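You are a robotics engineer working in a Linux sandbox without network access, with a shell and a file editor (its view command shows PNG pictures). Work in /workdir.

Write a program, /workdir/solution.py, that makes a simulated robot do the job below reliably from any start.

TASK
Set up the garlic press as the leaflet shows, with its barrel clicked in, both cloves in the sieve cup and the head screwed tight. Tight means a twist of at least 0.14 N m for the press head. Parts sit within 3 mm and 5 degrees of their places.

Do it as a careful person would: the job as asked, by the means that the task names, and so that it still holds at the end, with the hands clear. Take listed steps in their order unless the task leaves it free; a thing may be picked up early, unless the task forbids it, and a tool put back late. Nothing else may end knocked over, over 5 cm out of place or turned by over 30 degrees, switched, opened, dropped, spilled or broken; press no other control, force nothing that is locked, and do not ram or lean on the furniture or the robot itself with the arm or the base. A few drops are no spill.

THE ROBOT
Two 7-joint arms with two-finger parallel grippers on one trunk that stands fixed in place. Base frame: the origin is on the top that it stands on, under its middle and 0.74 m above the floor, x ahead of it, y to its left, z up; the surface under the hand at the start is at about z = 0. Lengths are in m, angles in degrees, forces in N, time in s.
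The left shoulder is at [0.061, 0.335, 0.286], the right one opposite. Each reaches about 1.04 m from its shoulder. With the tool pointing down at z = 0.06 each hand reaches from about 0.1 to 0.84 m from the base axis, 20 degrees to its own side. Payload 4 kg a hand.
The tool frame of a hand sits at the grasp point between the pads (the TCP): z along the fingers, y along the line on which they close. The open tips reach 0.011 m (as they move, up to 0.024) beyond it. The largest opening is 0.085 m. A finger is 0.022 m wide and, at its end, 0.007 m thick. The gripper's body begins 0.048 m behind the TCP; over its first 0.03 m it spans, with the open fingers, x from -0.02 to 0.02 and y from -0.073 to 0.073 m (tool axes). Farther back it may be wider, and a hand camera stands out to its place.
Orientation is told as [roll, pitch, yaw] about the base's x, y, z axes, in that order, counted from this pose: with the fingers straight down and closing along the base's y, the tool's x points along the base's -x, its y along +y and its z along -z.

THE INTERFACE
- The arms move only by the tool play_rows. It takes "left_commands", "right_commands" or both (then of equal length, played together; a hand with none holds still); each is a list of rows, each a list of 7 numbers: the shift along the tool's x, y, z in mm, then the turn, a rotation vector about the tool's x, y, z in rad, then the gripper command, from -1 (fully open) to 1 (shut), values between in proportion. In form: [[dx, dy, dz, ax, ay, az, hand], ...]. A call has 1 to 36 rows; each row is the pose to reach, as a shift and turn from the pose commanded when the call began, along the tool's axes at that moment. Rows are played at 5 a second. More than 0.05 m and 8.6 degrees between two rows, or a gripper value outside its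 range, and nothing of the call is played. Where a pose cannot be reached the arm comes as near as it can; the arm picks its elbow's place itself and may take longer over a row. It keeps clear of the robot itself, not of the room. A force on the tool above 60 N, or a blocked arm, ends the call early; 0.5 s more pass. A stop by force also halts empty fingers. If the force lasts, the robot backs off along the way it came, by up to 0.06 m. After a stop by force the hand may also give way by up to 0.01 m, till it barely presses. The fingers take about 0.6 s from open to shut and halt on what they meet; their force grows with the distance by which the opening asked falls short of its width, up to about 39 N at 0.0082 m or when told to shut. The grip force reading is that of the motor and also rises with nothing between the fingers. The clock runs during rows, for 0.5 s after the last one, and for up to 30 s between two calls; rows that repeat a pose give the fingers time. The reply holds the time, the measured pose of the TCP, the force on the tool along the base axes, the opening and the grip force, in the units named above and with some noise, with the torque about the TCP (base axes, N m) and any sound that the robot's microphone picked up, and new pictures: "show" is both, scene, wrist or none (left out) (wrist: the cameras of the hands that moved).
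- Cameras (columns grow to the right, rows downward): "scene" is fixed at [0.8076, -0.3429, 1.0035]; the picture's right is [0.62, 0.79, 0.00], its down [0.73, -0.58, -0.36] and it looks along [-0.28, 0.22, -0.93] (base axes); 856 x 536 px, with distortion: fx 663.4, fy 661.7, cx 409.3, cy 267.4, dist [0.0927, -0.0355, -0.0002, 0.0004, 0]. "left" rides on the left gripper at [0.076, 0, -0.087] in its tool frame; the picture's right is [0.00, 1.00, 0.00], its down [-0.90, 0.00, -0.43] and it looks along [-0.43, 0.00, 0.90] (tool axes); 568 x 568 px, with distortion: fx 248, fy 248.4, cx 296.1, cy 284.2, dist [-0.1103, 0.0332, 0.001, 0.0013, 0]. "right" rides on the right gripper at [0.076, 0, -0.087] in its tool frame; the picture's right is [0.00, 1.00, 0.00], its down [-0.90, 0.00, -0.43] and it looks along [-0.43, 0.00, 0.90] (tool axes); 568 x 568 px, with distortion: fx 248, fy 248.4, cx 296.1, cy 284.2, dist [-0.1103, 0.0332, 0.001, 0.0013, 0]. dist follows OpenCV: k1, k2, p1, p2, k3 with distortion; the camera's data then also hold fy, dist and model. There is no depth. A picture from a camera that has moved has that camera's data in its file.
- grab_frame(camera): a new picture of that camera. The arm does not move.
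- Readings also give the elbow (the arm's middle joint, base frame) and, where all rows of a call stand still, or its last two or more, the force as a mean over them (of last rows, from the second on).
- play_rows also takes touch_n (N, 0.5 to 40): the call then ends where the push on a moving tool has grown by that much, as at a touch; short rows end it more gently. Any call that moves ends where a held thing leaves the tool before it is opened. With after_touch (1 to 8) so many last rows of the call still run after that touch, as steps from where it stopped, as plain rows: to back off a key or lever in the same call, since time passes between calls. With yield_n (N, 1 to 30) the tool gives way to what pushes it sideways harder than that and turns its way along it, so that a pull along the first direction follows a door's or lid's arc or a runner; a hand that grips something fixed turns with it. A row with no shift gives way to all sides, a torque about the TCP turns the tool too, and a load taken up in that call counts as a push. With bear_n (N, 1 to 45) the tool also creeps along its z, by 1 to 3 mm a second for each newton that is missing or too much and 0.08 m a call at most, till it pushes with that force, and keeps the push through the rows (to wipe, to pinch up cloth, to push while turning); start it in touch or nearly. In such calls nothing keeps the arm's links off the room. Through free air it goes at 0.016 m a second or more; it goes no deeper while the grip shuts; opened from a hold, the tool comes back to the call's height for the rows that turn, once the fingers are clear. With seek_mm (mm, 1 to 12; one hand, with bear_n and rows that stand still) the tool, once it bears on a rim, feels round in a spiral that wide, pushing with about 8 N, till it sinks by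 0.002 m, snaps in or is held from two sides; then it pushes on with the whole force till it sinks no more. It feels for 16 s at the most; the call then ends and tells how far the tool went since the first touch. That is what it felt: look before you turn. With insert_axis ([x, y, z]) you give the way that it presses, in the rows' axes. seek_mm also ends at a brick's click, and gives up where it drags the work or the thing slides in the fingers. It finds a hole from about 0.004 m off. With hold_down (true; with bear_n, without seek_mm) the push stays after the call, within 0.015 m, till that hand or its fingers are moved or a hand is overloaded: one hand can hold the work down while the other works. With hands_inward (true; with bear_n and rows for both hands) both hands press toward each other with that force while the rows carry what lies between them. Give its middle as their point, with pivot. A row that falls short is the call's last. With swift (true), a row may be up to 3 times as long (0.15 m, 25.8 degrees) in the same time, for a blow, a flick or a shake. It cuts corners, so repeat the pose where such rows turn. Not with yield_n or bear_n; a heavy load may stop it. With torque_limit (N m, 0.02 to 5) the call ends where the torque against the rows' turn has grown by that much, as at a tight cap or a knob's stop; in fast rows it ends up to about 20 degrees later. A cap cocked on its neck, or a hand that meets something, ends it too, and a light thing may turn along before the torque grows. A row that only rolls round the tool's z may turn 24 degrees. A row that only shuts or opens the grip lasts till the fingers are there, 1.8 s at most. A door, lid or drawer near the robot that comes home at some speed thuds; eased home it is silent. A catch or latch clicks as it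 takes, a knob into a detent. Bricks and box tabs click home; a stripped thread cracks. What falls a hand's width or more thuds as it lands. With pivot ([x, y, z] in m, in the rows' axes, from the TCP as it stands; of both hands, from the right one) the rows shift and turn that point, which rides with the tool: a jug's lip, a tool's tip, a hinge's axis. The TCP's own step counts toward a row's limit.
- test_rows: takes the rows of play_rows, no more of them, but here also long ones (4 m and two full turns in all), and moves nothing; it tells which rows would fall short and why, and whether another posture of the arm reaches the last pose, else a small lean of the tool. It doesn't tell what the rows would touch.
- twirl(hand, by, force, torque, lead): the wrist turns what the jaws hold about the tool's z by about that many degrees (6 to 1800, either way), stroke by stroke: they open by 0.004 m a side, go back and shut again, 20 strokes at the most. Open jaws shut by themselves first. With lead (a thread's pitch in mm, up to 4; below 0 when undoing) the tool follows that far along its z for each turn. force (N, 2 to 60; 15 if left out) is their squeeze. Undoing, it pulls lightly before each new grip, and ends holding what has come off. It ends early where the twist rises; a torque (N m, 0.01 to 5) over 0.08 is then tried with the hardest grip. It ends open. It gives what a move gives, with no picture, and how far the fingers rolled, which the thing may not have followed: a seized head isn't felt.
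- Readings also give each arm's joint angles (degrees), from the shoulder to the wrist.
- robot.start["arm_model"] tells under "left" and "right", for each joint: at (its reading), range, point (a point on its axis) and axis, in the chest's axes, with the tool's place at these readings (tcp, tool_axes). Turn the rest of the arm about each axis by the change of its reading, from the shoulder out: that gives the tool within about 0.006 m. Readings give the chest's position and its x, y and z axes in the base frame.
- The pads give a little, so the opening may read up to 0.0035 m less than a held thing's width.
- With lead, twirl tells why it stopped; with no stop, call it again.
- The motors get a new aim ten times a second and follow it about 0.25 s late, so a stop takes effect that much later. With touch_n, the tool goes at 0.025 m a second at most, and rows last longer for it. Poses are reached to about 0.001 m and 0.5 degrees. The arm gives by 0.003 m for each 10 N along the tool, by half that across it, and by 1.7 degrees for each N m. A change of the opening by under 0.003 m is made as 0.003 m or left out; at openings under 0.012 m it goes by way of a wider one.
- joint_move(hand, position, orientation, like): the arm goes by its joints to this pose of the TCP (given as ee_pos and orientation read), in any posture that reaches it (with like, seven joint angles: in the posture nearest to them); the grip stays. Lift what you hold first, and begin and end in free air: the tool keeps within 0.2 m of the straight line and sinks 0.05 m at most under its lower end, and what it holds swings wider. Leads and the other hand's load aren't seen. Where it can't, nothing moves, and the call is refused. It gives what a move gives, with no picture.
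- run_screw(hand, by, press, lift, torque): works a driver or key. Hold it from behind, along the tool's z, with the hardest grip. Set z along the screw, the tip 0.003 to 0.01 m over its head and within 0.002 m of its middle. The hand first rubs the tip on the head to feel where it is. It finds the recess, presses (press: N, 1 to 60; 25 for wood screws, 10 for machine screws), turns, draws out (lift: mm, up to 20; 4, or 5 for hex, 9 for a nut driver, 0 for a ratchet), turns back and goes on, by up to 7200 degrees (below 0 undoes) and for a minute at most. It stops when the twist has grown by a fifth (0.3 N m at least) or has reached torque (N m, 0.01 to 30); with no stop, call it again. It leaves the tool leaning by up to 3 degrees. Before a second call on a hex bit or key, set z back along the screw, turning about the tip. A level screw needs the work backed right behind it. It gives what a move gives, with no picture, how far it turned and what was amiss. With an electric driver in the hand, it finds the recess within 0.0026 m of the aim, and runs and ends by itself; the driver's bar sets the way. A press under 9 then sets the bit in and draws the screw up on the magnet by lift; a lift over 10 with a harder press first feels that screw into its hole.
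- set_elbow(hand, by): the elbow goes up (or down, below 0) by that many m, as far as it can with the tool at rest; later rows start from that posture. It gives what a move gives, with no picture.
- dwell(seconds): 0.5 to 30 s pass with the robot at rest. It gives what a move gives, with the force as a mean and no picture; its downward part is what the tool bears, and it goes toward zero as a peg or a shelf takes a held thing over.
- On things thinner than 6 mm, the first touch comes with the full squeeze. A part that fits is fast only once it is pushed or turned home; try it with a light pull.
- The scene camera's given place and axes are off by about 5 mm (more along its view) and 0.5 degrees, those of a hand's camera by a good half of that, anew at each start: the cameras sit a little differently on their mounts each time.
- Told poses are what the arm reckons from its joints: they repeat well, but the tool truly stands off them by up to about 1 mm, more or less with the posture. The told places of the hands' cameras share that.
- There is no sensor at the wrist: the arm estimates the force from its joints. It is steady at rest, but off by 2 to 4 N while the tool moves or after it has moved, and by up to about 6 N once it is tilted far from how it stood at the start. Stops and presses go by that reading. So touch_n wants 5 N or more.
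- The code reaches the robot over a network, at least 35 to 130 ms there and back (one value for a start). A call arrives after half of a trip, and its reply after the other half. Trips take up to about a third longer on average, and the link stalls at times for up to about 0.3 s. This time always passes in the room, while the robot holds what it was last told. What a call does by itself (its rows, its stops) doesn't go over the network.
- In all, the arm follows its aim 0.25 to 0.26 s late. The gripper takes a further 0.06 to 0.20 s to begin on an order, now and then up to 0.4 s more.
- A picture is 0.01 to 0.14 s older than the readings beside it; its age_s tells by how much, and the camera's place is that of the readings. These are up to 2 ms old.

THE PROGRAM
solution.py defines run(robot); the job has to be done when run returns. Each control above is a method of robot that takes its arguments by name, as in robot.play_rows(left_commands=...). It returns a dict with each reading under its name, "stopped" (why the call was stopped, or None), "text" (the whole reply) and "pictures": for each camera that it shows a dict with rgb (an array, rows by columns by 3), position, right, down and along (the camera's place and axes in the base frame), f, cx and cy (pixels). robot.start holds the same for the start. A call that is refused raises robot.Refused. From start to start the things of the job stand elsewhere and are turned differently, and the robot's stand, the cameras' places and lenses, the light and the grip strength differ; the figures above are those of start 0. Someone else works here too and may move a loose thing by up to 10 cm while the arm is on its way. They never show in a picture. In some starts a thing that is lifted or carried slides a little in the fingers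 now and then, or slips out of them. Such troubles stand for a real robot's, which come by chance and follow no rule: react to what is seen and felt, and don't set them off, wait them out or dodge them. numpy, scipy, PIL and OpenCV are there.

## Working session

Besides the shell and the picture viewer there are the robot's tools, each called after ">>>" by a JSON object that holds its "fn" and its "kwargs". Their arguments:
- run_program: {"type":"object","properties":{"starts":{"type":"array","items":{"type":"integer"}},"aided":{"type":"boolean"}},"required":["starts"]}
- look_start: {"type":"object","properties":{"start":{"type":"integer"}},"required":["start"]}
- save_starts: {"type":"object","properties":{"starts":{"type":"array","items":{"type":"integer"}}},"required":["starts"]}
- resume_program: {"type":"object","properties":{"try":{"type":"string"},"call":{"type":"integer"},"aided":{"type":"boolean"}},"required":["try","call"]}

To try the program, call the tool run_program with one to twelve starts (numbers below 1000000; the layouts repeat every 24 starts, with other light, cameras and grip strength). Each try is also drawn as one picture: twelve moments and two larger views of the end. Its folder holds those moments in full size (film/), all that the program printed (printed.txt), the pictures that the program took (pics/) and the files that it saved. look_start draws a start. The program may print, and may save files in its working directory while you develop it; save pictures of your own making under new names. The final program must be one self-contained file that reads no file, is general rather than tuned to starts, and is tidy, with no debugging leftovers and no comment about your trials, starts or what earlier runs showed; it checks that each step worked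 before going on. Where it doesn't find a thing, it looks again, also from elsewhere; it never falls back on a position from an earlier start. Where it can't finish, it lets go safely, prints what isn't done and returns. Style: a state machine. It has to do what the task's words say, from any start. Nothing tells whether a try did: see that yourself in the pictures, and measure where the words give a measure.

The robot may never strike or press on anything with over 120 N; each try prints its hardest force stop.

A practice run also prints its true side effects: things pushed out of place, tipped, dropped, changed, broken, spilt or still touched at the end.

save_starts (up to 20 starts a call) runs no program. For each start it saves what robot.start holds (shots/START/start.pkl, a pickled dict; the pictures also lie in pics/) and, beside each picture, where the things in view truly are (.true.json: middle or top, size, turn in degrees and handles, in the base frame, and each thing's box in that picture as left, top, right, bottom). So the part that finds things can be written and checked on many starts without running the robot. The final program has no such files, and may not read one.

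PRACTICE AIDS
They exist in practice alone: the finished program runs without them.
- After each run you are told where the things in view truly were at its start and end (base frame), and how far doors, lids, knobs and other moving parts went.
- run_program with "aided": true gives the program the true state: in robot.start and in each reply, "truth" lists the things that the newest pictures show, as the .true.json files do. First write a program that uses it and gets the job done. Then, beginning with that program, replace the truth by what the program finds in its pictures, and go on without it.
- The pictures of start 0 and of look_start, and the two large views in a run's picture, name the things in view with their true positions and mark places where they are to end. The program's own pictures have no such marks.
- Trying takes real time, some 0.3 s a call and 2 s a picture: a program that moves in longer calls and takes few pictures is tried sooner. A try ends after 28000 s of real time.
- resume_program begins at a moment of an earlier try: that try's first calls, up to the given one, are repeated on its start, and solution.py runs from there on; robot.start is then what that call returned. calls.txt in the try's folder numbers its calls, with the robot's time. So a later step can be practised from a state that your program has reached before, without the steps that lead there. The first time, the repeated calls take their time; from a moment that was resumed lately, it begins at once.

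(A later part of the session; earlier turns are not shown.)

```bash
cd /workdir && cat src/c_arm.py src/d_room.py
```

```text
# ----------------------------------------------------------------------------
# The arms
# ----------------------------------------------------------------------------

class Trouble(Exception):
    """A step went wrong in a way that another attempt may put right."""

    def __init__(self, what, weight=1):
        super().__init__(what)
        self.weight = weight


class Dropped(Trouble):
    """The held thing has left the fingers."""


def euler_zyz(R):
    return np.degrees(np.stack([np.arctan2(R[..., 1, 2], R[..., 0, 2]), np.arccos(np.clip(R[..., 2, 2], -1, 1)),
                                np.arctan2(R[..., 2, 1], -R[..., 2, 0])], -1))


class Chain:
    """Kinematics of one arm; joint angles are in degrees and come in stacks."""

    UPPER, FORE, HAND = 0.4208, 0.3143, 0.3095
    SWIVELS = np.radians([0, -15, 15, -30, 30, -50, 50, -70, 70])

    def __init__(self, start, side):
        model = start["arm_model"][side]
        chest = pose(np.transpose(start["chest axes"]), start["chest position"])
        self.zero = np.array(model["at"])
        self.low, self.high = np.transpose(model["range"])
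        self.points = apply(chest, np.array(model["point"]))
        self.axes = unit(np.array(model["axis"]) @ chest[:3, :3].T)
        self.tool = chest @ pose(Rotation.from_matrix(np.transpose(model["tool_axes"])).as_matrix(), model["tcp"])
        self.shoulder = np.r_[self.points[0, :2], self.points[1, 2]]
        self.sense = np.sign(self.axes[0, 2])
        self.cross = np.cross(np.eye(3), self.axes[:, None])

    def wound(self, q):
        """How far the last joint of a posture stands turned clockwise, seen along the fingers."""
        return q[6] * np.sign(self.axes[6] @ self.tool[:3, 2])

    def forward(self, q):
        """Tool poses, and a point on each joint's axis with that axis."""
        a = np.radians(q - self.zero)[..., None, None]
        steps = np.tile(np.eye(4), q.shape + (1, 1))
        steps[..., :3, :3] += np.sin(a) * self.cross + (1 - np.cos(a)) * (self.cross @ self.cross)
        steps[..., :3, 3] = self.points - (steps[..., :3, :3] @ self.points[..., None])[..., 0]
        for j in range(1, 7):
            steps[:, j] = steps[:, j - 1] @ steps[:, j]
        turned = steps[..., :3, :3]
        return (steps[:, 6] @ self.tool, (turned @ self.points[..., None])[..., 0] + steps[..., :3, 3],
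                (turned @ self.axes[..., None])[..., 0])

    def solve(self, targets, q, rounds=12):
        """The postures nearest to q that reach the targets, and which of them do."""
        for _ in range(rounds):
            T, points, axes = self.forward(q)
            miss = np.c_[targets[:, :3, 3] - T[:, :3, 3],
                         Rotation.from_matrix(targets[:, :3, :3] @ T[:, :3, :3].swapaxes(1, 2)).as_rotvec()]
            reached = np.linalg.norm(miss * [1, 1, 1, 0.1, 0.1, 0.1], axis=1) < 0.0003
            if reached.all():
                break
            J = np.concatenate([np.cross(axes, T[:, None, :3, 3] - points), axes], 2)
            step = np.degrees(J @ np.linalg.solve(J.swapaxes(1, 2) @ J + 1e-4 * np.eye(6), miss[..., None]))[..., 0]
            step /= np.maximum(1, np.abs(step).max(1, keepdims=True) / 15)
            q = np.clip(q + step, self.low + 3, self.high - 3)
        return q, reached

    def follow(self, q, *targets):
        """Postures along straight ways from posture q through the targets, or None."""
        way, T = [q[None]], self.forward(q[None])[0][0]
        for target in targets:
            distance, angle = gap(T, target)
            for T in between(T, target, 1 + int(distance / 0.012 + angle / 12)):
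                q, reached = self.solve(T[None], way[-1])
                if not reached[0] or np.abs(q - way[-1]).max() > 20:
                    return None
                way.append(q)
        return np.vstack(way)

    def postures(self, targets):
        """Rough postures for the targets: the number of the target of each, and the angles."""
        wrist = targets[:, :3, 3] - self.HAND * targets[:, :3, 2] - self.shoulder
        span = np.linalg.norm(wrist, axis=1)
        which = np.flatnonzero((span > 0.245) & (span < 0.733))
        wrist, span = wrist[which, None], span[which, None, None]
        out = wrist / span
        above = unit(UP - out * out[..., 2:])
        aside = np.cos(self.SWIVELS)[:, None] * above + np.sin(self.SWIVELS)[:, None] * np.cross(above, out)
        along = (self.UPPER ** 2 - self.FORE ** 2 + span ** 2) / (2 * span)
        elbow = along * out + np.sqrt(self.UPPER ** 2 - along ** 2) * aside
        upper, fore = elbow / self.UPPER, (wrist - elbow) / self.FORE
        hinge = unit(np.cross(upper, fore))
        bend = np.degrees(np.arccos(np.sum(upper * fore, -1, keepdims=True)))
        first = euler_zyz(np.stack([np.cross(hinge, upper), hinge, upper], -1))
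        last = euler_zyz(np.stack([np.cross(hinge, fore), hinge, fore], -2) @ targets[which, None, :3, :3] * [-1, -1, 1])
        s = self.sense
        q = np.array([np.concatenate([a, bend, b], -1) for a in (first, first * [1, -1, 1] + [180, 0, 180])
                      for b in (last, last * [1, -1, 1] + [180, 0, 180])])
        q = wrap(q * [s, 1, -s, 1, -s, 1, -s]).reshape(-1, 7)
        which = np.tile(np.repeat(which, len(self.SWIVELS)), 4)
        allowed = np.all((q > self.low + 3) & (q < self.high - 3), 1)
        return which[allowed], q[allowed]

    def strain(self, q):
        """How awkward postures are: twisted, near a joint's end or near a singularity."""
        room = np.minimum(q - self.low, self.high - q)
        return (np.sum((q * [1 / 150, 0, 1 / 70, 0, 1 / 110, 0, 1 / 300]) ** 2, 1)
                + np.sum(np.maximum(0, 1 - room / [25, 15, 25, 18, 25, 15, 30]) ** 2, 1) * 3
                + np.maximum(0, 1 - np.abs(q[:, 5]) / 20) ** 2)

    def balls(self, T, joints):
        """Centres of the balls that cover the arm and its hand; their radii are BALLS."""
        shoulder = np.broadcast_to(self.shoulder, joints[:, 0].shape)
        corners = [shoulder * [1, 1, 0.2], shoulder, joints[:, 3], joints[:, 5], T[:, :3, 3] - 0.175 * T[:, :3, 2]]
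        links = [a + (b - a) * (i + 1) / count for a, b, count in zip(corners, corners[1:], (4, 8, 6, 3))
                 for i in range(count)]
        return np.concatenate([np.stack(links, 1), apply(T, HAND_BALLS[:, :3])], 1)


HAND_BALLS = np.array([(0, 0, -0.125, 0.05), (0, 0.03, -0.065, 0.05), (0, -0.03, -0.065, 0.05), (0, 0.03, -0.01, 0.035),
                       (0, -0.03, -0.01, 0.035), (0.055, 0.02, -0.15, 0.036), (0.055, -0.02, -0.15, 0.036),
                       (0.08, 0, -0.097, 0.03)])
BALLS = np.r_[[0.055] * 3, 0.065, [0.052] * 7, 0.06, [0.048] * 5, 0.052, [0.043] * 3, HAND_BALLS[:, 3]]
LINKS = len(BALLS) - len(HAND_BALLS)
WIDE = 0.085


class Arm:
    """One arm with its gripper and camera, and what it last reported."""

    def __init__(self, robot, side, ear):
        self.robot, self.side, self.ear = robot, side, ear
        self.chain = Chain(robot.start, side)
        self.read(robot.start)
        self.asked = WIDE
        self.mount = inv(self.T) @ camera_pose(robot.start["pictures"][side])
        self.calibrated = False
        self.load, self.hold = None, None

    def read(self, reply):
        side = self.side + "_"
        turned = Rotation.from_euler("xyz", reply[side + "orientation"], degrees=True).as_matrix()
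        self.T = pose(turned @ TOOL_DOWN[:3, :3], reply[side + "ee_pos"])
        self.q = np.array(reply[side + "joint angles"], float)
        self.opening, self.squeeze = reply[side + "gripper_width"], reply[side + "gripper_force"]

    def call(self, control, **arguments):
        """Use a control that moves the arm. Returns whether a touch or a twist ended it."""
        try:
            reply = getattr(self.robot, control)(**arguments)
        except self.robot.Refused as refusal:
            raise Trouble(f"a move of the {self.side} arm was refused: {refusal}") from None
        self.read(reply)
        self.ear(reply["text"])
        stop = reply["stopped"] or ""
        if self.load:
            self.load.T = self.T @ self.hold
            if "left the tool" in stop:
                raise Dropped(f"the {self.load.name} slipped out of the fingers")
        expected = "asked" in stop or "left the tool" in stop or "seek_mm" in arguments
        if "out of reach" in reply["text"] or stop and not expected:
            raise Trouble(f"the {self.side} arm stopped short: {stop or 'out of reach'}", 3 if stop else 1)
        return bool(stop)

    def play(self, way, **feel):
        """Go through poses, one a row. Returns whether a touch or a twist ended the move."""
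        for first in range(0, len(way), 36):
            begin = way[first - 1] if first else self.T
            rows = [[*map(float, untwist(inv(begin) @ T) * [1000, 1000, 1000, 1, 1, 1]), 1 - 2 * self.asked / WIDE]
                    for T in way[first:first + 36]]
            if self.call("play_rows", **{self.side + "_commands": rows}, **feel):
                return True
        return False

    def stay(self, rows, **feel):
        self.play([self.T] * rows, **feel)

    def move(self, target, pace=0.02, **feel):
        """Go straight to a pose by at most `pace` a row."""
        distance, angle = gap(self.T, target)
        return self.play([*between(self.T, target, max(1, math.ceil(max(distance / pace, angle / 6)))), target], **feel)

    def jaws(self, opening):
        self.asked = float(np.clip(opening, 0.0, WIDE))
        self.stay(3)

    def swing(self, q):
        """Go by the joints to a posture."""
        target = self.chain.forward(q[None])[0][0]
        angles = Rotation.from_matrix((target @ TOOL_DOWN)[:3, :3]).as_euler("xyz", degrees=True)
        self.call("joint_move", hand=self.side, position=target[:3, 3].tolist(), orientation=angles.tolist(), like=q.tolist())
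        if gap(self.T, target)[0] > 0.01:
            raise Trouble(f"the {self.side} arm did not arrive")


# ----------------------------------------------------------------------------
# What stands where, and how to get round it
# ----------------------------------------------------------------------------

class Thing:
    def __init__(self, name, kind=None):
        self.name, self.kind = name, kind or name
        self.shape = SHAPES[self.kind]
        self.T = None           # its pose as last seen
        self.doubt = 0.0        # how far (m) that pose may be off
        self.lost = True
        self.seated = False     # whether it is in its place on the stand
        self.rest = lean(RESTS.get(self.kind, [[FLAT]])[0][0])      # how it leant when it was last inspected
        self.upset = False      # whether it may have fallen since
        self.ghosts = []        # places where it was seen from afar, but not from close by

    def middle(self):
        return apply(self.T, self.shape.middle[None])[0]


@lru_cache(None)
def hand_points(millimetres):
    """Points on the gripper: close together on the fingers, farther apart and standing off behind them."""
    fine, middle, coarse = (hand_shape(millimetres).skin(*how) for how in ((0.006,), (0.01,), (0.015, 0.005)))
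    return np.vstack([fine[fine[:, 2] > -0.02], middle[np.abs(middle[:, 2] + 0.043) < 0.023], coarse[coarse[:, 2] < -0.064]])


def tool_points(opening, load=None, hold=None):
    points = hand_points(round(1000 * opening))
    return np.vstack([points, apply(hold, load.shape.skin(0.009))]) if load else points


def distances(shape, T, points):
    """Distances of points from a shape; exact only where they come near it."""
    local = (points - T[:3, 3]) @ T[:3, :3]
    d = np.linalg.norm(np.maximum(np.maximum(shape.low - local, local - shape.high), 0), axis=-1)
    near = d < 0.09
    d[near] = shape.distance(local[near])
    return d


class Balls:
    """An arm as it stands in the way of a camera."""

    def __init__(self, centres, radii):
        self.centres, self.radii = centres, radii

    def hides(self, points, eye, margin):
        way, to = unit(points - eye), self.centres - eye
        along = np.clip(way @ to.T, 0, np.linalg.norm(points - eye, axis=1)[:, None])
        return np.any(np.sum(to ** 2, 1) - 2 * along * (way @ to.T) + along ** 2 < (self.radii + margin) ** 2, 1)


def hidden(points, eye, screens):
    """Which points lie behind one of the screens, given as (shape, pose, margin)."""
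    behind = np.zeros(len(points), bool)
    for shape, T, margin in screens:
        back = inv(T)
        behind[~behind] = shape.hides(apply(back, points[~behind]), apply(back, eye[None])[0], margin)
    return behind


class Room:
    """The table with the things on it, the robot, and the space that the arms keep to."""

    REACH = np.array([(-0.2, -0.53), (0.72, 0.47)])
    PARKED = np.array([0.0, -15, 0, 65, 0, 110, 0])

    def __init__(self, arms):
        self.arms = arms
        self.things = {name: Thing(name) for name in SHAPES if name != "clove"}
        self.things.update({name: Thing(name, "clove") for name in ("first clove", "second clove")})
        self.random = np.random.default_rng(0)

    def known(self, skip=()):
        return [t for t in self.things.values() if t.T is not None and t not in skip]

    def obstacles(self, skip=()):
        return [(MAST, FLAT, 0.006)] + [(t.shape, t.T, t.doubt * (t.kind != "saucer")) for t in self.known(skip)]

    def loose(self):
        """The things that stand by themselves."""
        return [t for t in self.things.values() if not t.seated and all(t is not arm.load for arm in self.arms)]

    def parts(self, thing):
        """A thing's shape, for the stand with those of the parts seated on it, in its own frame."""
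        riders = [t for t in self.known() if t.seated and thing.kind == "stand" and t.kind != "clove"]
        return [(t.shape, inv(thing.T) @ t.T) for t in [thing] + riders]

    def put(self, thing, T, doubt):
        """Record where a thing is; seated parts go with the stand."""
        for rider in self.known():
            if rider.seated and thing.kind == "stand":
                rider.T = T @ inv(thing.T) @ rider.T
        thing.T, thing.doubt, thing.lost = T, doubt, False

    def platforms(self, thing):
        """What a thing can lie on other than the table: (height, pose, half sizes)."""
        stand, saucer, yoke = (self.things[name] for name in ("stand", "saucer", "yoke"))
        found = []
        if not saucer.lost and (thing.kind == "clove" or thing.upset):
            found.append((0.004, saucer.T, (0.045, 0.045)))
        if not stand.lost and thing.upset:
            found += [(0.015, stand.T, (0.085, 0.055))] + [(0.08, yoke.T, (0.07, 0.035))] * yoke.seated
        return found

    def supports(self, thing, area):
        """The heights and areas where a thing may lie."""
        return [(0.0, area)] + [(height, T[:2, 3] + np.outer((-1, 1), (1, 1)) * np.hypot(*half))
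                                for height, T, half in self.platforms(thing)]

    def rests_at(self, thing, place, height):
        """Whether there is something at that height under a place."""
        under = [h for h, T, half in self.platforms(thing) if np.all(np.abs(apply(inv(T), place[None])[0, :2]) < half)]
        return height in under or not under and height == 0

    def has_room(self, thing, T):
        """Whether a thing could be at a pose: not going through another, nor where its like is known to be."""
        shape, others = thing.shape, [t for t in self.known((thing,)) if not t.lost]
        points, middle = apply(T, shape.skin(0.009)), apply(T, shape.middle[None])[0]
        return (all(np.mean(distances(t.shape, t.T, points) < -0.002) < 0.1 for t in others) and
                all(np.linalg.norm(middle - t.middle()) > (shape.thickness + t.shape.thickness) / 4
                    for t in others if t.shape.tint == shape.tint))

    def screens(self, looking=None):
        """What stands between a camera and the table: (shape, pose, margin)."""
        found = [(MAST, FLAT, 0.01)] + [(t.shape, t.T, 0.01) for t in self.known() if t.kind == "leaflet"]
        for arm in self.arms:
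            balls = arm.chain.balls(*arm.chain.forward(arm.q[None])[:2])[0]
            count = LINKS - 1 if arm is looking else len(balls)
            found.append((Balls(np.vstack([balls[0] * [1, 1, 0.2], balls[:count]]), np.r_[BALLS[0], BALLS[:count]]), FLAT, 0.005))
        if looking:
            found.append((hand_shape(round(1000 * looking.opening)), looking.T, 0.002))
        return found

    def free_spots(self, part):
        """Some clear spots of the table to put a part down on, with their costs."""
        spots = np.stack(np.meshgrid(np.arange(0.12, 0.73, 0.02), np.arange(-0.34, 0.37, 0.02), [0.03]), -1).reshape(-1, 3)
        clear = np.min([distances(shape, T, spots) - doubt for shape, T, doubt in self.obstacles((part,))], 0) - part.shape.radius
        spans = np.array([np.linalg.norm(spots[:, :2] - arm.chain.shoulder[:2], axis=1) for arm in self.arms])
        stand = self.things["stand"].middle()
        handy = np.abs(spans - 0.48) + 0.3 * np.array([np.linalg.norm(stand[:2] - arm.chain.shoulder[:2]) > 0.68
                                                       for arm in self.arms])[:, None]
        cost = (3 * np.linalg.norm(spots - stand, axis=1) + 2 * np.linalg.norm(spots - part.middle(), axis=1)
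                + 3 * np.maximum(0, 1 - clear / 0.07) + 20 * np.maximum(0, handy.min(0) - 0.12))
        cost[(clear < 0.02) | (spans.min(0) < 0.17)] = np.inf
        chosen = []
        while len(chosen) < 6 and np.isfinite(cost.min()):
            chosen.append((spots[cost.argmin()], cost.min()))
            cost[np.linalg.norm(spots - chosen[-1][0], axis=1) < 0.07] = np.inf
        return chosen

    def bounds(self):
        """The space round the robot, widened where things of the job stand."""
        places = [t.middle()[:2] + side for t in self.known() if t.kind != "leaflet" for side in (-0.13, 0.13)]
        corners = np.vstack([self.REACH, *places])
        return corners.min(0), corners.max(0)

    def tool_gaps(self, tools, points, skip=()):
        """For each tool pose, how far the points that ride with it keep from the table and the things."""
        floor = 0.28 if self.things["leaflet"].T is None else 0.0
        gaps = (tools[:, 2, :3] @ points.T).min(1) + tools[:, 2, 3] - floor
        middle = (points.min(0) + points.max(0)) / 2
        radius, centres = np.linalg.norm(points - middle, axis=1).max(), apply(tools, middle[None])[:, 0]
        for shape, T, doubt in self.obstacles(skip):
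            near = np.flatnonzero((distances(shape, T, centres) < radius + 0.035) & (gaps > 0))
            if len(near):
                local = apply(inv(T) @ tools[near], points)
                rows, columns = np.nonzero(np.all((local > shape.low - 0.035) & (local < shape.high + 0.035), 2))
                np.minimum.at(gaps, near[rows], shape.distance(local[rows, columns]) - doubt)
        return gaps

    def arm_gaps(self, arm, q, skip=(), other_parked=True):
        """For each posture, how far the arm keeps from the room, the things and the rest of the robot."""
        balls = arm.chain.balls(*arm.chain.forward(q)[:2])
        other, = (a for a in self.arms if a is not arm)
        others = other.chain.balls(*other.chain.forward((self.PARKED if other_parked else other.q)[None])[:2])[0]
        low, high = self.bounds()
        gaps = np.minimum(balls[..., :2] - low, high - balls[..., :2]).min(2)
        gaps = np.minimum(gaps, (np.linalg.norm(balls[:, :, None] - others, axis=3) - BALLS).min(2) - 0.02)
        own = np.linalg.norm(balls[:, LINKS - 2:, None] - balls[:, None, :9], axis=3) - BALLS[:9]
        gaps[:, LINKS - 2:] = np.minimum(gaps[:, LINKS - 2:], own.min(2))
        links = balls[:, 4:LINKS]
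        beneath = np.min([links[..., 2]] + [distances(shape, T, links) - doubt for shape, T, doubt in self.obstacles(skip)], 0)
        gaps[:, 4:LINKS] = np.minimum(gaps[:, 4:LINKS], beneath)
        return (gaps - BALLS)[:, 4:].min(1)

    def is_clear(self, arm, way, points, margin, skip=()):
        """Whether the arm may go through these postures."""
        return (way is not None and self.arm_gaps(arm, way, skip).min() > 0.01
                and self.tool_gaps(arm.chain.forward(way)[0], points, skip).min() > margin)

    def postures(self, arm, targets, near=None, costs=0.0, skip=(), each=2):
        """Postures that reach one of the tool poses, the best first: (cost, number of the pose, angles)."""
        which, q = arm.chain.postures(targets)
        cost = arm.chain.strain(q) + np.broadcast_to(costs, len(targets))[which]
        if near is not None:
            cost += np.abs(q - near).max(1) / 200 + np.abs(q - near).sum(1) / 600
        given = Counter()
        order = np.argsort(cost)
        while len(order):
            batch, order = order[:120], order[120:]
            exact, reached = arm.chain.solve(targets[which[batch]], q[batch])
            for i in np.flatnonzero(reached & (self.arm_gaps(arm, exact, skip) > 0.02)):
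                number = which[batch[i]]
                given[number] += 1
                if given[number] <= each:
                    yield cost[batch[i]], number, exact[i]
            order = order[np.array([given[number] < each for number in which[order]], bool)]

    def route(self, arm, goal):
        """Postures to swing through to a goal. A load is carried as low as is safe."""
        chain, points, skip = arm.chain, tool_points(arm.opening, arm.load, arm.hold), (arm.load,)

        def spare(q):
            return np.minimum(self.arm_gaps(arm, q, skip, other_parked=False) - 0.015,
                              self.tool_gaps(chain.forward(q)[0], points, skip) - 0.02)

        def heights(T):
            return (T[:, 2, :3] @ points.T).min(1) + T[:, 2, 3]

        shares, levels = (a.ravel() for a in np.meshgrid([0, 0.2, 0.4, 0.6, 0.8, 1], [0.04, 0.07, 0.11, 0.15, 0.22, 0.32]))
        seeds = arm.q + shares[:, None] * (goal - arm.q)
        targets = chain.forward(seeds)[0]
        targets[:, 2, 3] += levels - heights(targets)
        nodes = np.vstack([arm.q, goal, chain.solve(targets, seeds)[0]])
        for extra in (0, 120, 400):
            stray = self.random.normal(0, 1, (extra, 7)) * self.random.uniform(5, 50, (extra, 1))
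            middles = arm.q + self.random.uniform(0, 1, (extra, 1)) * (goal - arm.q)
            nodes = np.vstack([nodes, np.clip(middles + stray, chain.low + 5, chain.high - 5)])
            spares = spare(nodes)
            kept = (spares > 0) | (np.arange(len(nodes)) < 2)
            nodes, allowed = nodes[kept], np.minimum(spares[kept] - 0.001, 0)
            height = heights(chain.forward(nodes)[0])
            cost = 1 + np.abs(nodes[:, None] - nodes).max(2) / 20
            if arm.load:
                cost *= 1 + 12 * (height[:, None] + height)
            checked = set()
            for _ in range(250):
                before = dijkstra(cost, indices=1, return_predecessors=True)[1]
                path = [0]
                while path[-1] > 1 or len(path) == 1:
                    path.append(before[path[-1]])
                if path[-1] < 0:
                    break
                for a, b in zip(path, path[1:]):
                    if (a, b) not in checked:
                        checked.add((a, b))
                        way = np.linspace(nodes[a], nodes[b], 3 + int(np.abs(nodes[a] - nodes[b]).sum() / 5))
                        if spare(way).min() < min(allowed[a], allowed[b]):
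                            cost[a, b] = cost[b, a] = 0
                            break
                else:
                    return nodes[path[1:]]
        raise Trouble(f"no free way for the {arm.side} arm")

    def travel(self, arm, goal):
        """Swing to a posture in stretches so short that the tool stays near a straight line."""
        if np.abs(goal - arm.q).max() < 0.5:
            return
        stops = list(self.route(arm, goal))
        while stops:
            track = arm.chain.forward(np.linspace(arm.q, stops[0], 11))[0][:, :3, 3]
            bulge = np.linalg.norm(track - np.linspace(track[0], track[-1], 11), axis=1).max()
            if bulge > 0.12 or track[:, 2].min() < min(track[0, 2], track[-1, 2]) - 0.03:
                stops.insert(0, (arm.q + stops[0]) / 2)
            else:
                arm.swing(stops.pop(0))

    def park(self, arm):
        """Fold the arm up high, out of the way of the other arm and of the scene camera."""
        self.travel(arm, np.r_[self.PARKED[:6], np.clip(arm.q[6], -165, 165)])
```

```bash
cd /workdir && cat src/e_vision.py src/f_eyes.py
```

```text
# ----------------------------------------------------------------------------
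# Pictures
# ----------------------------------------------------------------------------

def camera_pose(picture):
    axes = np.transpose([picture["right"], picture["down"], picture["along"]])
    return pose(Rotation.from_matrix(axes).as_matrix(), picture["position"])


def ramp(x, none, full):
    return np.clip((x - none) / (full - none), 0, 1)


def doubled(v):
    """Plane vectors with their angles doubled and their lengths squared: opposite ones become the same."""
    return np.stack([v[..., 0] ** 2 - v[..., 1] ** 2, 2 * v[..., 0] * v[..., 1]], -1)


def sample(image, pixels):
    """The image's values at pixels of any array shape."""
    flat = pixels.reshape(-1, pixels.shape[-2], 2).astype(np.float32)
    values = cv2.remap(image, flat, None, cv2.INTER_LINEAR, borderMode=cv2.BORDER_REPLICATE)
    return values.reshape(pixels.shape[:-1] + image.shape[2:])


class View:
    """A picture with its camera's place and lens, and with its colours told from the table's."""

    CELL = 4
    FAINT = 0.03

    def __init__(self, picture, T, screens):
        self.T, self.screens = T, []
        self.error = 0.0        # how far (m) a place seen 1 m away may be off
        self.focal = np.array([picture["f"], picture.get("fy", picture["f"])])
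        self.centre = np.array([picture["cx"], picture["cy"]])
        self.bend = np.array(picture.get("dist", np.zeros(5)), float)
        self.rgb = picture["rgb"].astype(np.float32)
        self.size = np.array(self.rgb.shape[1::-1])
        cells = np.stack(np.meshgrid(*(np.arange(0, n, self.CELL) + 1.5 for n in self.size)), -1)
        self.spots = self.ground(cells.reshape(-1, 2)).reshape(cells.shape[:2] + (3,))
        self.free = np.ones(cells.shape[:2], bool)
        for screen in screens:
            self.screen(*screen)
        red, green, blue = np.log(cv2.GaussianBlur(self.rgb, (0, 0), 1.0) + 8).transpose(2, 0, 1)
        tone = np.dstack([(red + green + blue) / 3, red - green, green - blue])
        light, warm, yellow = (tone - self.table_tone(tone[1::self.CELL, 1::self.CELL])).transpose(2, 0, 1)
        green = ramp(warm, -0.07, -0.14) * ramp(yellow - warm, -0.02, 0.06) * ramp(light, -0.1, -0.3)
        brass = ramp(yellow, 0.25, 0.45) * ramp(warm, 0.04, 0.12)
        olive = ramp(yellow, 0.04, 0.1) * ramp(warm, 0.03, -0.01) * (1 - green)
        pale = ramp(yellow, -0.04, -0.09) * ramp(warm, -0.2, -0.13) * (1 - green)
        self.tints = {"green": green, "brass": brass, "pale": pale, "steel": pale,
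                      "olive": olive, "garlic": olive * ramp(light, -0.9, -0.6)}
        red, green, blue = np.log(cv2.GaussianBlur(self.rgb, (0, 0), 0.7) + 30).transpose(2, 0, 1)
        self.detail = np.dstack([(red + green + blue) / 3, red - green, green - blue])
        self.table = ramp(np.hypot(warm, yellow), 0.12, 0.06) * ramp(light, -1.2, -0.8)

    def screen(self, *screen):
        """Take note of something that stands before the table."""
        self.screens.append(screen)
        self.free[self.free] = ~hidden(self.spots[self.free], self.T[:3, 3], [screen])

    def table_tone(self, tone):
        """The commonest colour of what lies flat before the robot."""
        ahead = np.all(np.abs(self.spots[..., :2] - (0.45, 0)) < (0.5, 0.4), -1)
        tones = tone[self.free & ahead] if np.sum(self.free & ahead) > 200 else tone.reshape(-1, 3)
        tones = tones[(tones[:, 1] > -0.03) & (tones[:, 2] > 0)]
        return np.median(tones, 0)

    def project(self, points, T=None):
        T = self.T if T is None else T
        local = (points - T[:3, 3]) @ T[:3, :3]
        x, y = np.moveaxis(local[..., :2] / np.maximum(local[..., 2:], 1e-4), -1, 0)
        k1, k2, p1, p2, k3 = self.bend
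        r = np.minimum(x * x + y * y, 6)
        radial = 1 + r * (k1 + r * (k2 + r * k3))
        return self.centre + self.focal * np.stack([x * radial + 2 * p1 * x * y + p2 * (r + 2 * x * x),
                                                    y * radial + 2 * p2 * x * y + p1 * (r + 2 * y * y)], -1)

    def ground(self, pixels, height=0.0):
        """Where the rays of pixels meet a level plane."""
        flat = cv2.undistortPointsIter(((pixels - self.centre) / self.focal)[:, None], np.eye(3), self.bend,
                                       None, None, (cv2.TERM_CRITERIA_COUNT, 15, 0))[:, 0]
        rays = unit(np.c_[flat, np.ones(len(flat))]) @ self.T[:3, :3].T
        return self.T[:3, 3] + rays * (self.T[2, 3] - height) / np.maximum(-rays[:, 2:], 0.05)

    def frames(self, pixels, border=3):
        return np.all((pixels > border) & (pixels < self.size - 1 - border), -1)

    def open_at(self, pixels):
        """Which pixels lie in the picture and show the table or something on it."""
        cells = np.clip(pixels // self.CELL, 0, np.array(self.free.shape[::-1]) - 1).astype(int)
        return self.frames(pixels) & self.free[cells[..., 1], cells[..., 0]]

    def shows(self, points, screens=()):
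        """Which points lie in the picture with nothing before them."""
        return self.frames(self.project(points)) & ~hidden(points, self.T[:3, 3], [*self.screens, *screens])

    def scale(self, point):
        """Pixels for each metre at a point."""
        return self.focal[0] / np.linalg.norm(point - self.T[:3, 3])

    def across(self, points, directions, T=None):
        """The pixels of edge points and the edges' normals there."""
        pixels = self.project(points, T)
        return pixels, unit(self.project(points + 0.0005 * directions, T) - pixels)[:, ::-1] * [-1, 1]

    def nearest_edges(self, pixels, normals, reach):
        """For each pixel, how far along its normal the likeliest edge lies, and how clear (0 to 1) it is."""
        steps = np.arange(-reach - 1, reach + 1.1, 0.5)
        line = pixels[:, None] + steps[:, None] * normals[:, None]
        beside = 1.2 * normals[:, None, ::-1] * [-1, 1]
        values = sum(sample(self.detail, line + k * beside) for k in (-1, 0, 1)) / 3
        slope = np.linalg.norm(values[:, 2:] - values[:, :-2], axis=2)
        before, here, after = slope[:, :-2], slope[:, 1:-1], slope[:, 2:]
        aligned = ramp(np.sum(unit(sample(self.grain(1), line[:, 2:-2])) * doubled(normals)[:, None], 2), 0.5, 0.85)
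        clear = here ** 2 / (here ** 2 + self.FAINT ** 2) * ((here >= before) & (here > after)) * aligned
        best = np.arange(len(pixels)), np.argmax(clear * here ** 0.25 * np.exp(-(steps[2:-2] / reach) ** 2), 1)
        between_steps = 0.25 * (after - before)[best] / np.maximum((2 * here - before - after)[best], 1e-6)
        return steps[2:-2][best[1]] + np.clip(between_steps, -0.25, 0.25), clear[best]

    @lru_cache(8)
    def grain(self, blur):
        """The edges at a coarseness: their clearness times the cosine and sine of twice their angle."""
        smooth = cv2.GaussianBlur(self.detail, (0, 0), blur / 2)
        dx, dy = (cv2.Sobel(smooth, -1, *order, scale=max(1, blur / 2) / 8) for order in ((1, 0), (0, 1)))
        edges = doubled(np.stack([dx, dy], -1)).sum(2)
        return edges / (np.linalg.norm(edges, axis=2, keepdims=True) + (1.5 * self.FAINT) ** 2)


# ----------------------------------------------------------------------------
# Measuring and finding things
# ----------------------------------------------------------------------------

Fit = namedtuple("Fit", "T match seen merit")
ON_TABLE = np.array([0.02, 0.02, 0, 0, 0, 0.3])
CAMERA_PLAY = np.array([0.0004, 0.0004, 0.0004, 0.001, 0.001, 0.001])


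def outline(view, parts, T, screens=()):
    """The edges of rigidly joined parts, given as (shape, pose), that a view shows: points and
    directions in the frame T, and what share of the edges facing the camera they are."""
    eye = apply(inv(T), view.T[None, :3, 3])[0]
    spacing = max(3 / view.scale(T[:3, 3]), parts[0][0].radius / 40)
    lines = []
    for number, (shape, at) in enumerate(parts):
        points, directions = shape.edges(apply(inv(at), eye[None])[0], spacing)
        points = apply(at, points)
        seen = ~hidden(points, eye, [(*part, 0.0) for part in parts[:number] + parts[number + 1:]])
        lines.append((points[seen], directions[seen] @ at[:3, :3].T))
    points, directions = (np.vstack(column) for column in zip(*lines))
    seen = view.shows(apply(T, points), screens)
    return points[seen], directions[seen], seen.mean(), spacing


def fit(views, parts, T, spread=ON_TABLE, about=None, screens=(), reach=8, play=CAMERA_PLAY):
    """Move the pose T till the parts' edges lie on those in the views. `spread` says how far
    it may go along and about the axes of the frame `about`; `play` says the same of the
    camera on its mount. Returns the fit and the camera's correction."""
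    about = shift(*apply(T, parts[0][0].middle[None])[0]) if about is None else about
    limits = np.r_[spread, play]
    unknown = np.flatnonzero(limits)
    x = np.zeros(12)

    def placed(x):
        return about @ twist(x[:6]) @ inv(about) @ T

    slack = max(0.8, 0.0005 * views[0].scale(about[:3, 3]))
    for round_, reach in enumerate(np.maximum(reach * np.array([1, 1, 0.7, 0.45, 0, 0, 0]), slack * np.array([3, 3, 3, 3, 3, 2.5, 2]))):
        if round_ % 3 == 0:
            lines = [outline(view, parts, placed(x), screens) for view in views]
            if min(len(line[0]) for line in lines) < 6:
                return Fit(T, 0.0, 0.0, 0.0), np.eye(4)
        nudged = [x + 1e-5 * np.eye(12)[i] for i in unknown]
        slopes, misses, clear = [], [], []
        for view, (points, directions, _, _) in zip(views, lines):
            now = placed(x)
            pixels, normals = view.across(apply(now, points), directions @ now[:3, :3].T, view.T @ twist(x[6:]))
            moved = np.array([view.project(apply(placed(y), points), view.T @ twist(y[6:])) for y in nudged])
            slopes.append(np.sum((moved - pixels) * normals, 2).T / 1e-5 * limits[unknown])
            for column, values in zip((misses, clear), view.nearest_edges(pixels, normals, reach)):
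                column.append(values)
        slopes, misses, clear = (np.concatenate(column) for column in (slopes, misses, clear))
        step, off = np.zeros(len(unknown)), x[unknown] / limits[unknown]
        for _ in range(4):
            weights = clear / (1 + ((misses - slopes @ step) / (0.35 * reach)) ** 2) ** 2 / reach ** 2
            step = np.linalg.solve((slopes.T * weights) @ slopes + np.eye(len(unknown)), slopes.T @ (weights * misses) - off)
        x[unknown] += step * limits[unknown]
    support = clear * ramp(np.abs(misses), 2 * slack, slack)
    merit = np.sum(support - 0.25) * lines[0][3] / parts[0][0].radius
    return Fit(placed(x), support.mean(), min(line[2] for line in lines), merit), twist(x[6:])


def seeds(view, shape, area, height, count=4):
    """The places in an area that look most like a patch of the shape's tint and size on the table."""
    tint, cell = shape.tint, max(0.002, shape.radius / 8)
    xs, ys = (np.arange(low, high, cell) for low, high in zip(*area))
    height += shape.thickness * (0.95 if tint == "steel" else 0.5)
    grid = np.stack(np.meshgrid(xs, ys, [height]), -1)[:, :, 0]
    pixels = view.project(grid)
    free = view.open_at(pixels) & ((grid - view.T[:3, 3]) @ view.T[:3, 2] > 0.02)
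    inside, width = sample(view.tints[tint], pixels) * free, shape.radius / cell
    promise = cv2.GaussianBlur(inside, (0, 0), 0.4 * width) - 1.2 * cv2.GaussianBlur(inside, (0, 0), 1.3 * width)
    promise *= cv2.GaussianBlur(sample(view.table, pixels) * free + 0.15, (0, 0), 1.3 * width)
    peaks = (promise > 0.015) & (promise >= cv2.dilate(promise, np.ones((int(width) + 1,) * 2)))
    return grid[peaks][np.argsort(-promise[peaks])[:count]]


@lru_cache(None)
def painted(shape):
    """Points on the shape where it has its main tint, and the normals there."""
    points = shape.skin(shape.radius / 10)
    points = points[Shape(shape.solids[0]).distance(points) < 0.002]
    points = points[np.random.default_rng(0).permutation(len(points))[:240]]
    return points + 0.0005 * shape.normals(points), shape.normals(points)


def likeness(view, shape, T, shifts=np.zeros((1, 3)), screens=()):
    """For each shift of a pose, how well (0 to 1) the shape's tint is seen on it and not round it."""
    tint, eye = view.tints[shape.tint], apply(inv(T), view.T[None, :3, 3])[0]
    points, normals = painted(shape)
    shown = ~shape.hides(points, eye, -0.0002)
    if shape.tint == "steel":     # an outer face that mirrors the table has the table's colour
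        rays = unit(points - eye)
        mirrored = rays - 2 * np.sum(rays * normals, 1, keepdims=True) * normals
        shown &= (mirrored @ T[2, :3] > 0.1) | (np.sum(points[:, :2] * normals[:, :2], 1) < -0.005)
    corners, ways = apply(T, shape.points), ring(1.0, 24)
    outermost = corners[np.argmax(view.project(corners) @ ways.T, 0)]
    around = view.project(outermost + shifts[:, None]) + ways * (2 + 0.1 * shape.radius * view.scale(T[:3, 3]))
    spill = np.mean(sample(tint, around) * view.open_at(around), 1)
    points = apply(T, points[shown])
    points = points[view.shows(points, screens)]
    if not len(points):
        return 0 * spill
    return np.sum(sample(tint, view.project(points + shifts[:, None])), 1) / max(len(points), 0.3 * shown.sum()) * (1 - spill)


def guesses(view, kind, place, height, screens):
    """The likeliest rough poses of a thing of this kind that rests near a place."""
    shape = SHAPES[kind]
    step = max(shape.radius / 14, 1.2 / view.scale(place))
    offsets = step * np.arange(-round(0.6 * shape.radius / step), round(0.6 * shape.radius / step) + 1)
    shifts = np.stack(np.meshgrid(offsets, offsets, [0]), -1).reshape(-1, 3)
    grain = view.grain(round(1.5 * step * view.scale(place)))
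    found = []
    for R, period in RESTS[kind]:
        tries = []
        for yaw in np.arange(0, max(period, 1), 10 if shape.radius > 0.06 else 15):
            T = shape.resting(turn(2, yaw) @ R, place, height)
            points, directions = shape.edges(apply(inv(T), view.T[None, :3, 3])[0], 2 * step)
            points = apply(T, points)
            normals = view.across(points, directions @ T[:3, :3].T)[1]
            along = np.sum(sample(grain, view.project(points + shifts[:, None])) * doubled(normals), 2)
            shown = view.shows(points, screens)
            score = along @ shown / max(shown.sum(), 0.6 * len(points)) * (0.1 + likeness(view, shape, T, shifts))
            tries.append((score.max(), shift(*shifts[score.argmax()]) @ T))
        found += sorted(tries, key=lambda t: -t[0])[:2]
    return [T for score, T in found if score > max(0.02, 0.4 * max(t[0] for t in found))]


def find_leaflet(view, area):
    """The fit of the leaflet: white paper with a green panel at its lower right, and no white round it."""
    shape = SHAPES["leaflet"]
    paper = [(x, z) for x in (-195, -70, 65, 198) for z in (15, 100, 190, 270)]
    panel = [(x, z) for x in (95, 172) for z in (22, 45, 68)]
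    around = [(x, z) for x in (-235, 235) for z in (40, 150, 260)] + [(x, z) for x in (-140, 0, 140) for z in (-25, 330)]
    marks = apply(shape.solids[0].at, np.insert(np.array(paper + panel + around) / 1000, 1, 0, 1))
    groups = np.split(np.arange(len(marks)), np.cumsum([len(paper), len(panel)]))
    signs = [cv2.blur(view.tints["pale"], (5, 5)), cv2.blur(view.tints["green"], (5, 5)), 1 - view.tints["pale"]]

    def best_of(places, yaws):
        tries = []
        for yaw in yaws:
            pixels = view.project(apply(turn(2, yaw), marks) + places[:, None])
            free = view.open_at(pixels)
            score = unit(view.T[:3, 3] - places) @ (turn(2, yaw) @ shape.solids[0].at)[:3, 1] < -0.2
            for sign, group in zip(signs, groups):
                known = free[:, group]
                score = score * (np.sum(sample(sign, pixels[:, group]) * known, 1) + 0.4) / (known.sum(1) + 2)
            tries.append((score.max(), yaw, places[score.argmax()]))
        return max(tries, key=lambda t: t[0])

    def grid(low, high, step):
        return np.stack(np.meshgrid(*(np.arange(a, b, step) for a, b in zip(low, high)), [0]), -1).reshape(-1, 3)

    _, yaw, place = best_of(grid(*area, 0.02), np.arange(0, 360, 10))
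    score, yaw, place = best_of(grid(place[:2] - 0.03, place[:2] + 0.03, 0.005), yaw + np.arange(-10, 11, 2))
    found = fit([view], [(shape, FLAT)], shift(*place) @ turn(2, yaw), reach=0.02 * view.scale(place))[0]
    return found._replace(merit=score)


class Eyes:
    """Takes pictures and keeps the room's record of the things up to date."""

    AREA = np.array([(-0.1, -0.62), (1.08, 0.6)])
    IN_HAND = np.array([0.002, 0, 0.003, 0, 0.04, 0])
    TWISTED = np.array([0, 0, 0, 0, 0, 0.2])
    ASKEW = np.array([0.01, 0.01, 0.005, 0.2, 0.2, 0.3])
    MOUNT_PLAY = np.array([0.004, 0.004, 0.004, 0.01, 0.01, 0.01])

    def __init__(self, robot, room):
        self.robot, self.room = robot, room

    def look(self, arm=None):
        """A new view from an arm's camera, or from the scene camera."""
        camera = arm.side if arm else "scene"
        picture = self.robot.grab_frame(camera=camera)["pictures"][camera]
        view = View(picture, arm.T @ arm.mount if arm else camera_pose(picture), self.room.screens(arm))
        view.error = (0.004 if arm.calibrated else 0.03) if arm else 0.02
        return view

    def in_front(self, thing):
        """What may hide a thing."""
        return [(t.shape, t.T, min(t.doubt, 0.003)) for t in self.room.known((thing,))
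                if not t.lost and t.kind not in ("leaflet", "saucer") and not (t.seated and thing.kind == "stand")]

    def note(self, view, thing, T):
        """Take over a pose, unless the record holds a better one that agrees with it."""
        way = view.T[:3, 3] - T[:3, 3]
        doubt = view.error * np.linalg.norm(way) / max(unit(way)[2], 0.3)
        if thing.lost or doubt < 1.5 * thing.doubt or gap(thing.T, T)[0] > 2 * doubt + 0.002:
            self.room.put(thing, T, doubt)

    def follow(self, view, thing):
        """Look for a thing where the record has it. True: it is there. False: it is gone.
        None: this view can't tell."""
        scale, screens = view.scale(thing.middle()), self.in_front(thing)
        if scale * thing.shape.radius < 8 or thing.shape.radius < 0.05 and not view.shows(thing.middle()[None])[0]:
            return None
        reach = np.clip(scale * (thing.doubt + 0.003) + view.error * view.focal[0], 4, 20)
        found = fit([view], self.room.parts(thing), thing.T, screens=screens, reach=reach)[0]
        if found.seen < 0.4:
            return None
        if found.match < 0.43 or likeness(view, thing.shape, found.T, screens=screens)[0] < 0.15:
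            return False if found.seen > 0.7 else None
        self.note(view, thing, found.T)
        return True

    def search(self, view, wanted):
        """Look all over a view for lost things. The best fits claim their places first."""
        leaflet = self.room.things["leaflet"]
        if leaflet in wanted:
            found = find_leaflet(view, self.AREA)
            if found.merit > 0.33 and found.match > 0.4 and found.seen > 0.4:
                self.note(view, leaflet, found.T)
                view.screen(leaflet.shape, found.T, 0.01)
        for tints in (("green", "pale"), ("steel", "brass"), ("garlic",)):
            finds = [(*find, thing) for thing in wanted if thing.shape.tint in tints for find in self.finds(view, thing)]
            for _, T, thing in sorted(finds, key=lambda find: -find[0]):
                ghost = view.error > 0.01 and any(np.linalg.norm(T[:3, 3] - place) < 0.03 for place in thing.ghosts)
                if thing.lost and not ghost and self.room.has_room(thing, T):
                    self.note(view, thing, T)

    def finds(self, view, thing):
        """The poses at which a view may show a thing, each after its merit. One that has fallen
        may rest in any way, also askew on something."""
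        screens, askew = self.in_front(thing), thing.upset and view.error < 0.01
        starts = [T for height, area in self.room.supports(thing, self.AREA) for place in seeds(view, thing.shape, area, height)
                  if self.room.rests_at(thing, place, height) for T in guesses(view, thing.kind, place, height, screens)]
        if askew and thing.T is not None:
            starts += [raised(thing.T, rise) for rise in (0, 0.007, 0.014, 0.028)]
        for T in starts:
            for spread, prior in [(ON_TABLE, 1.0)] + [(self.ASKEW, 0.6)] * askew:
                reach = max(3, view.scale(T[:3, 3]) * thing.shape.radius / 7)
                found = fit([view], [(thing.shape, FLAT)], T, spread, screens=screens, reach=reach)[0]
                if found.match > 0.48 and found.seen > 0.45:
                    alike = likeness(view, thing.shape, found.T, screens=screens)[0]
                    prior *= 1.0 if thing.upset or abs(lean(T) - thing.rest) < 8 else 0.3
                    if alike > 0.2:
                        yield prior * found.match ** 2 * alike ** 0.5, found.T

    def update(self, view, wanted=None):
        """Check all things against a view; look anew for those that have gone and for the wanted one.
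        Returns the things that the view shows."""
        loose = self.room.loose()
        seen = {t: self.follow(view, t) for t in loose if not t.lost and t is not wanted and t.kind != "leaflet"}
        missing = [t for t in loose if seen.get(t) is False or t is wanted]
        for thing in missing:
            thing.lost = True
        self.search(view, missing)
        return [t for t in loose if seen.get(t) or t in missing and not t.lost]

    def in_hand(self, view, arm, twisted=False):
        """Whether the held thing is seen between the pads. Notes if it has slid down and tipped
        there or, while it is being `twisted`, has stayed behind them."""
        thing = arm.load
        if thing.kind == "clove":
            return True
        if twisted:
            starts, spread = arm.T @ turn(2, np.arange(0, -50, -8)) @ arm.hold, self.TWISTED
        else:
            starts, spread = [raised(thing.T, -drop) for drop in (0, 0.004, 0.009)], self.IN_HAND
            starts += [*(arm.T @ turn(1, [-10, 10]) @ arm.hold)]
        parts, screens = [(thing.shape, FLAT)], self.in_front(thing)
        found = max((fit([view], parts, T, spread, arm.T, screens, 6)[0] for T in starts), key=lambda f: f.merit)
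        unmoved = fit([view], parts, thing.T, np.zeros(6), arm.T, screens, 0)[0]
        seen = max(found.match, unmoved.match) > 0.38
        if seen and (twisted or unmoved.merit < 0.7 * found.merit):
            arm.hold, thing.T = inv(arm.T) @ found.T, found.T
        return seen

    def calibrate(self, arm, views):
        """Work out how the camera sits on its mount, from views of the stand."""
        stand = self.room.things["stand"]
        found, correction = fit(views, self.room.parts(stand), stand.T, reach=14, play=self.MOUNT_PLAY)
        if found.match < 0.5:
            raise Trouble("the views of the stand don't agree")
        arm.mount, arm.calibrated = arm.mount @ correction, True
        self.room.put(stand, found.T, 0.001)
        for view in views:
            view.T, view.error = view.T @ correction, 0.004
            self.update(view)

    def garlic(self, view):
        """The share of the sieve cup's mouth through which garlic is seen."""
        mouth = np.c_[np.vstack([ring(r / 1000, 4 * r) for r in range(1, 18, 2)]), np.full(324, 0.044)]
        return sample(view.tints["olive"], view.project(apply(self.room.things["sieve cup"].T, mouth))).mean()

    def measure(self, view, part):
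        """How far (x, y, z) from its recorded pose a seated part is seen, or None if it isn't."""
        found = fit([view], [(part.shape, FLAT)], part.T, screens=self.in_front(part), reach=5)[0]
        return (found.T - part.T)[:3, 3] if found.match > 0.43 and gap(found.T, part.T)[1] < 10 else None
```

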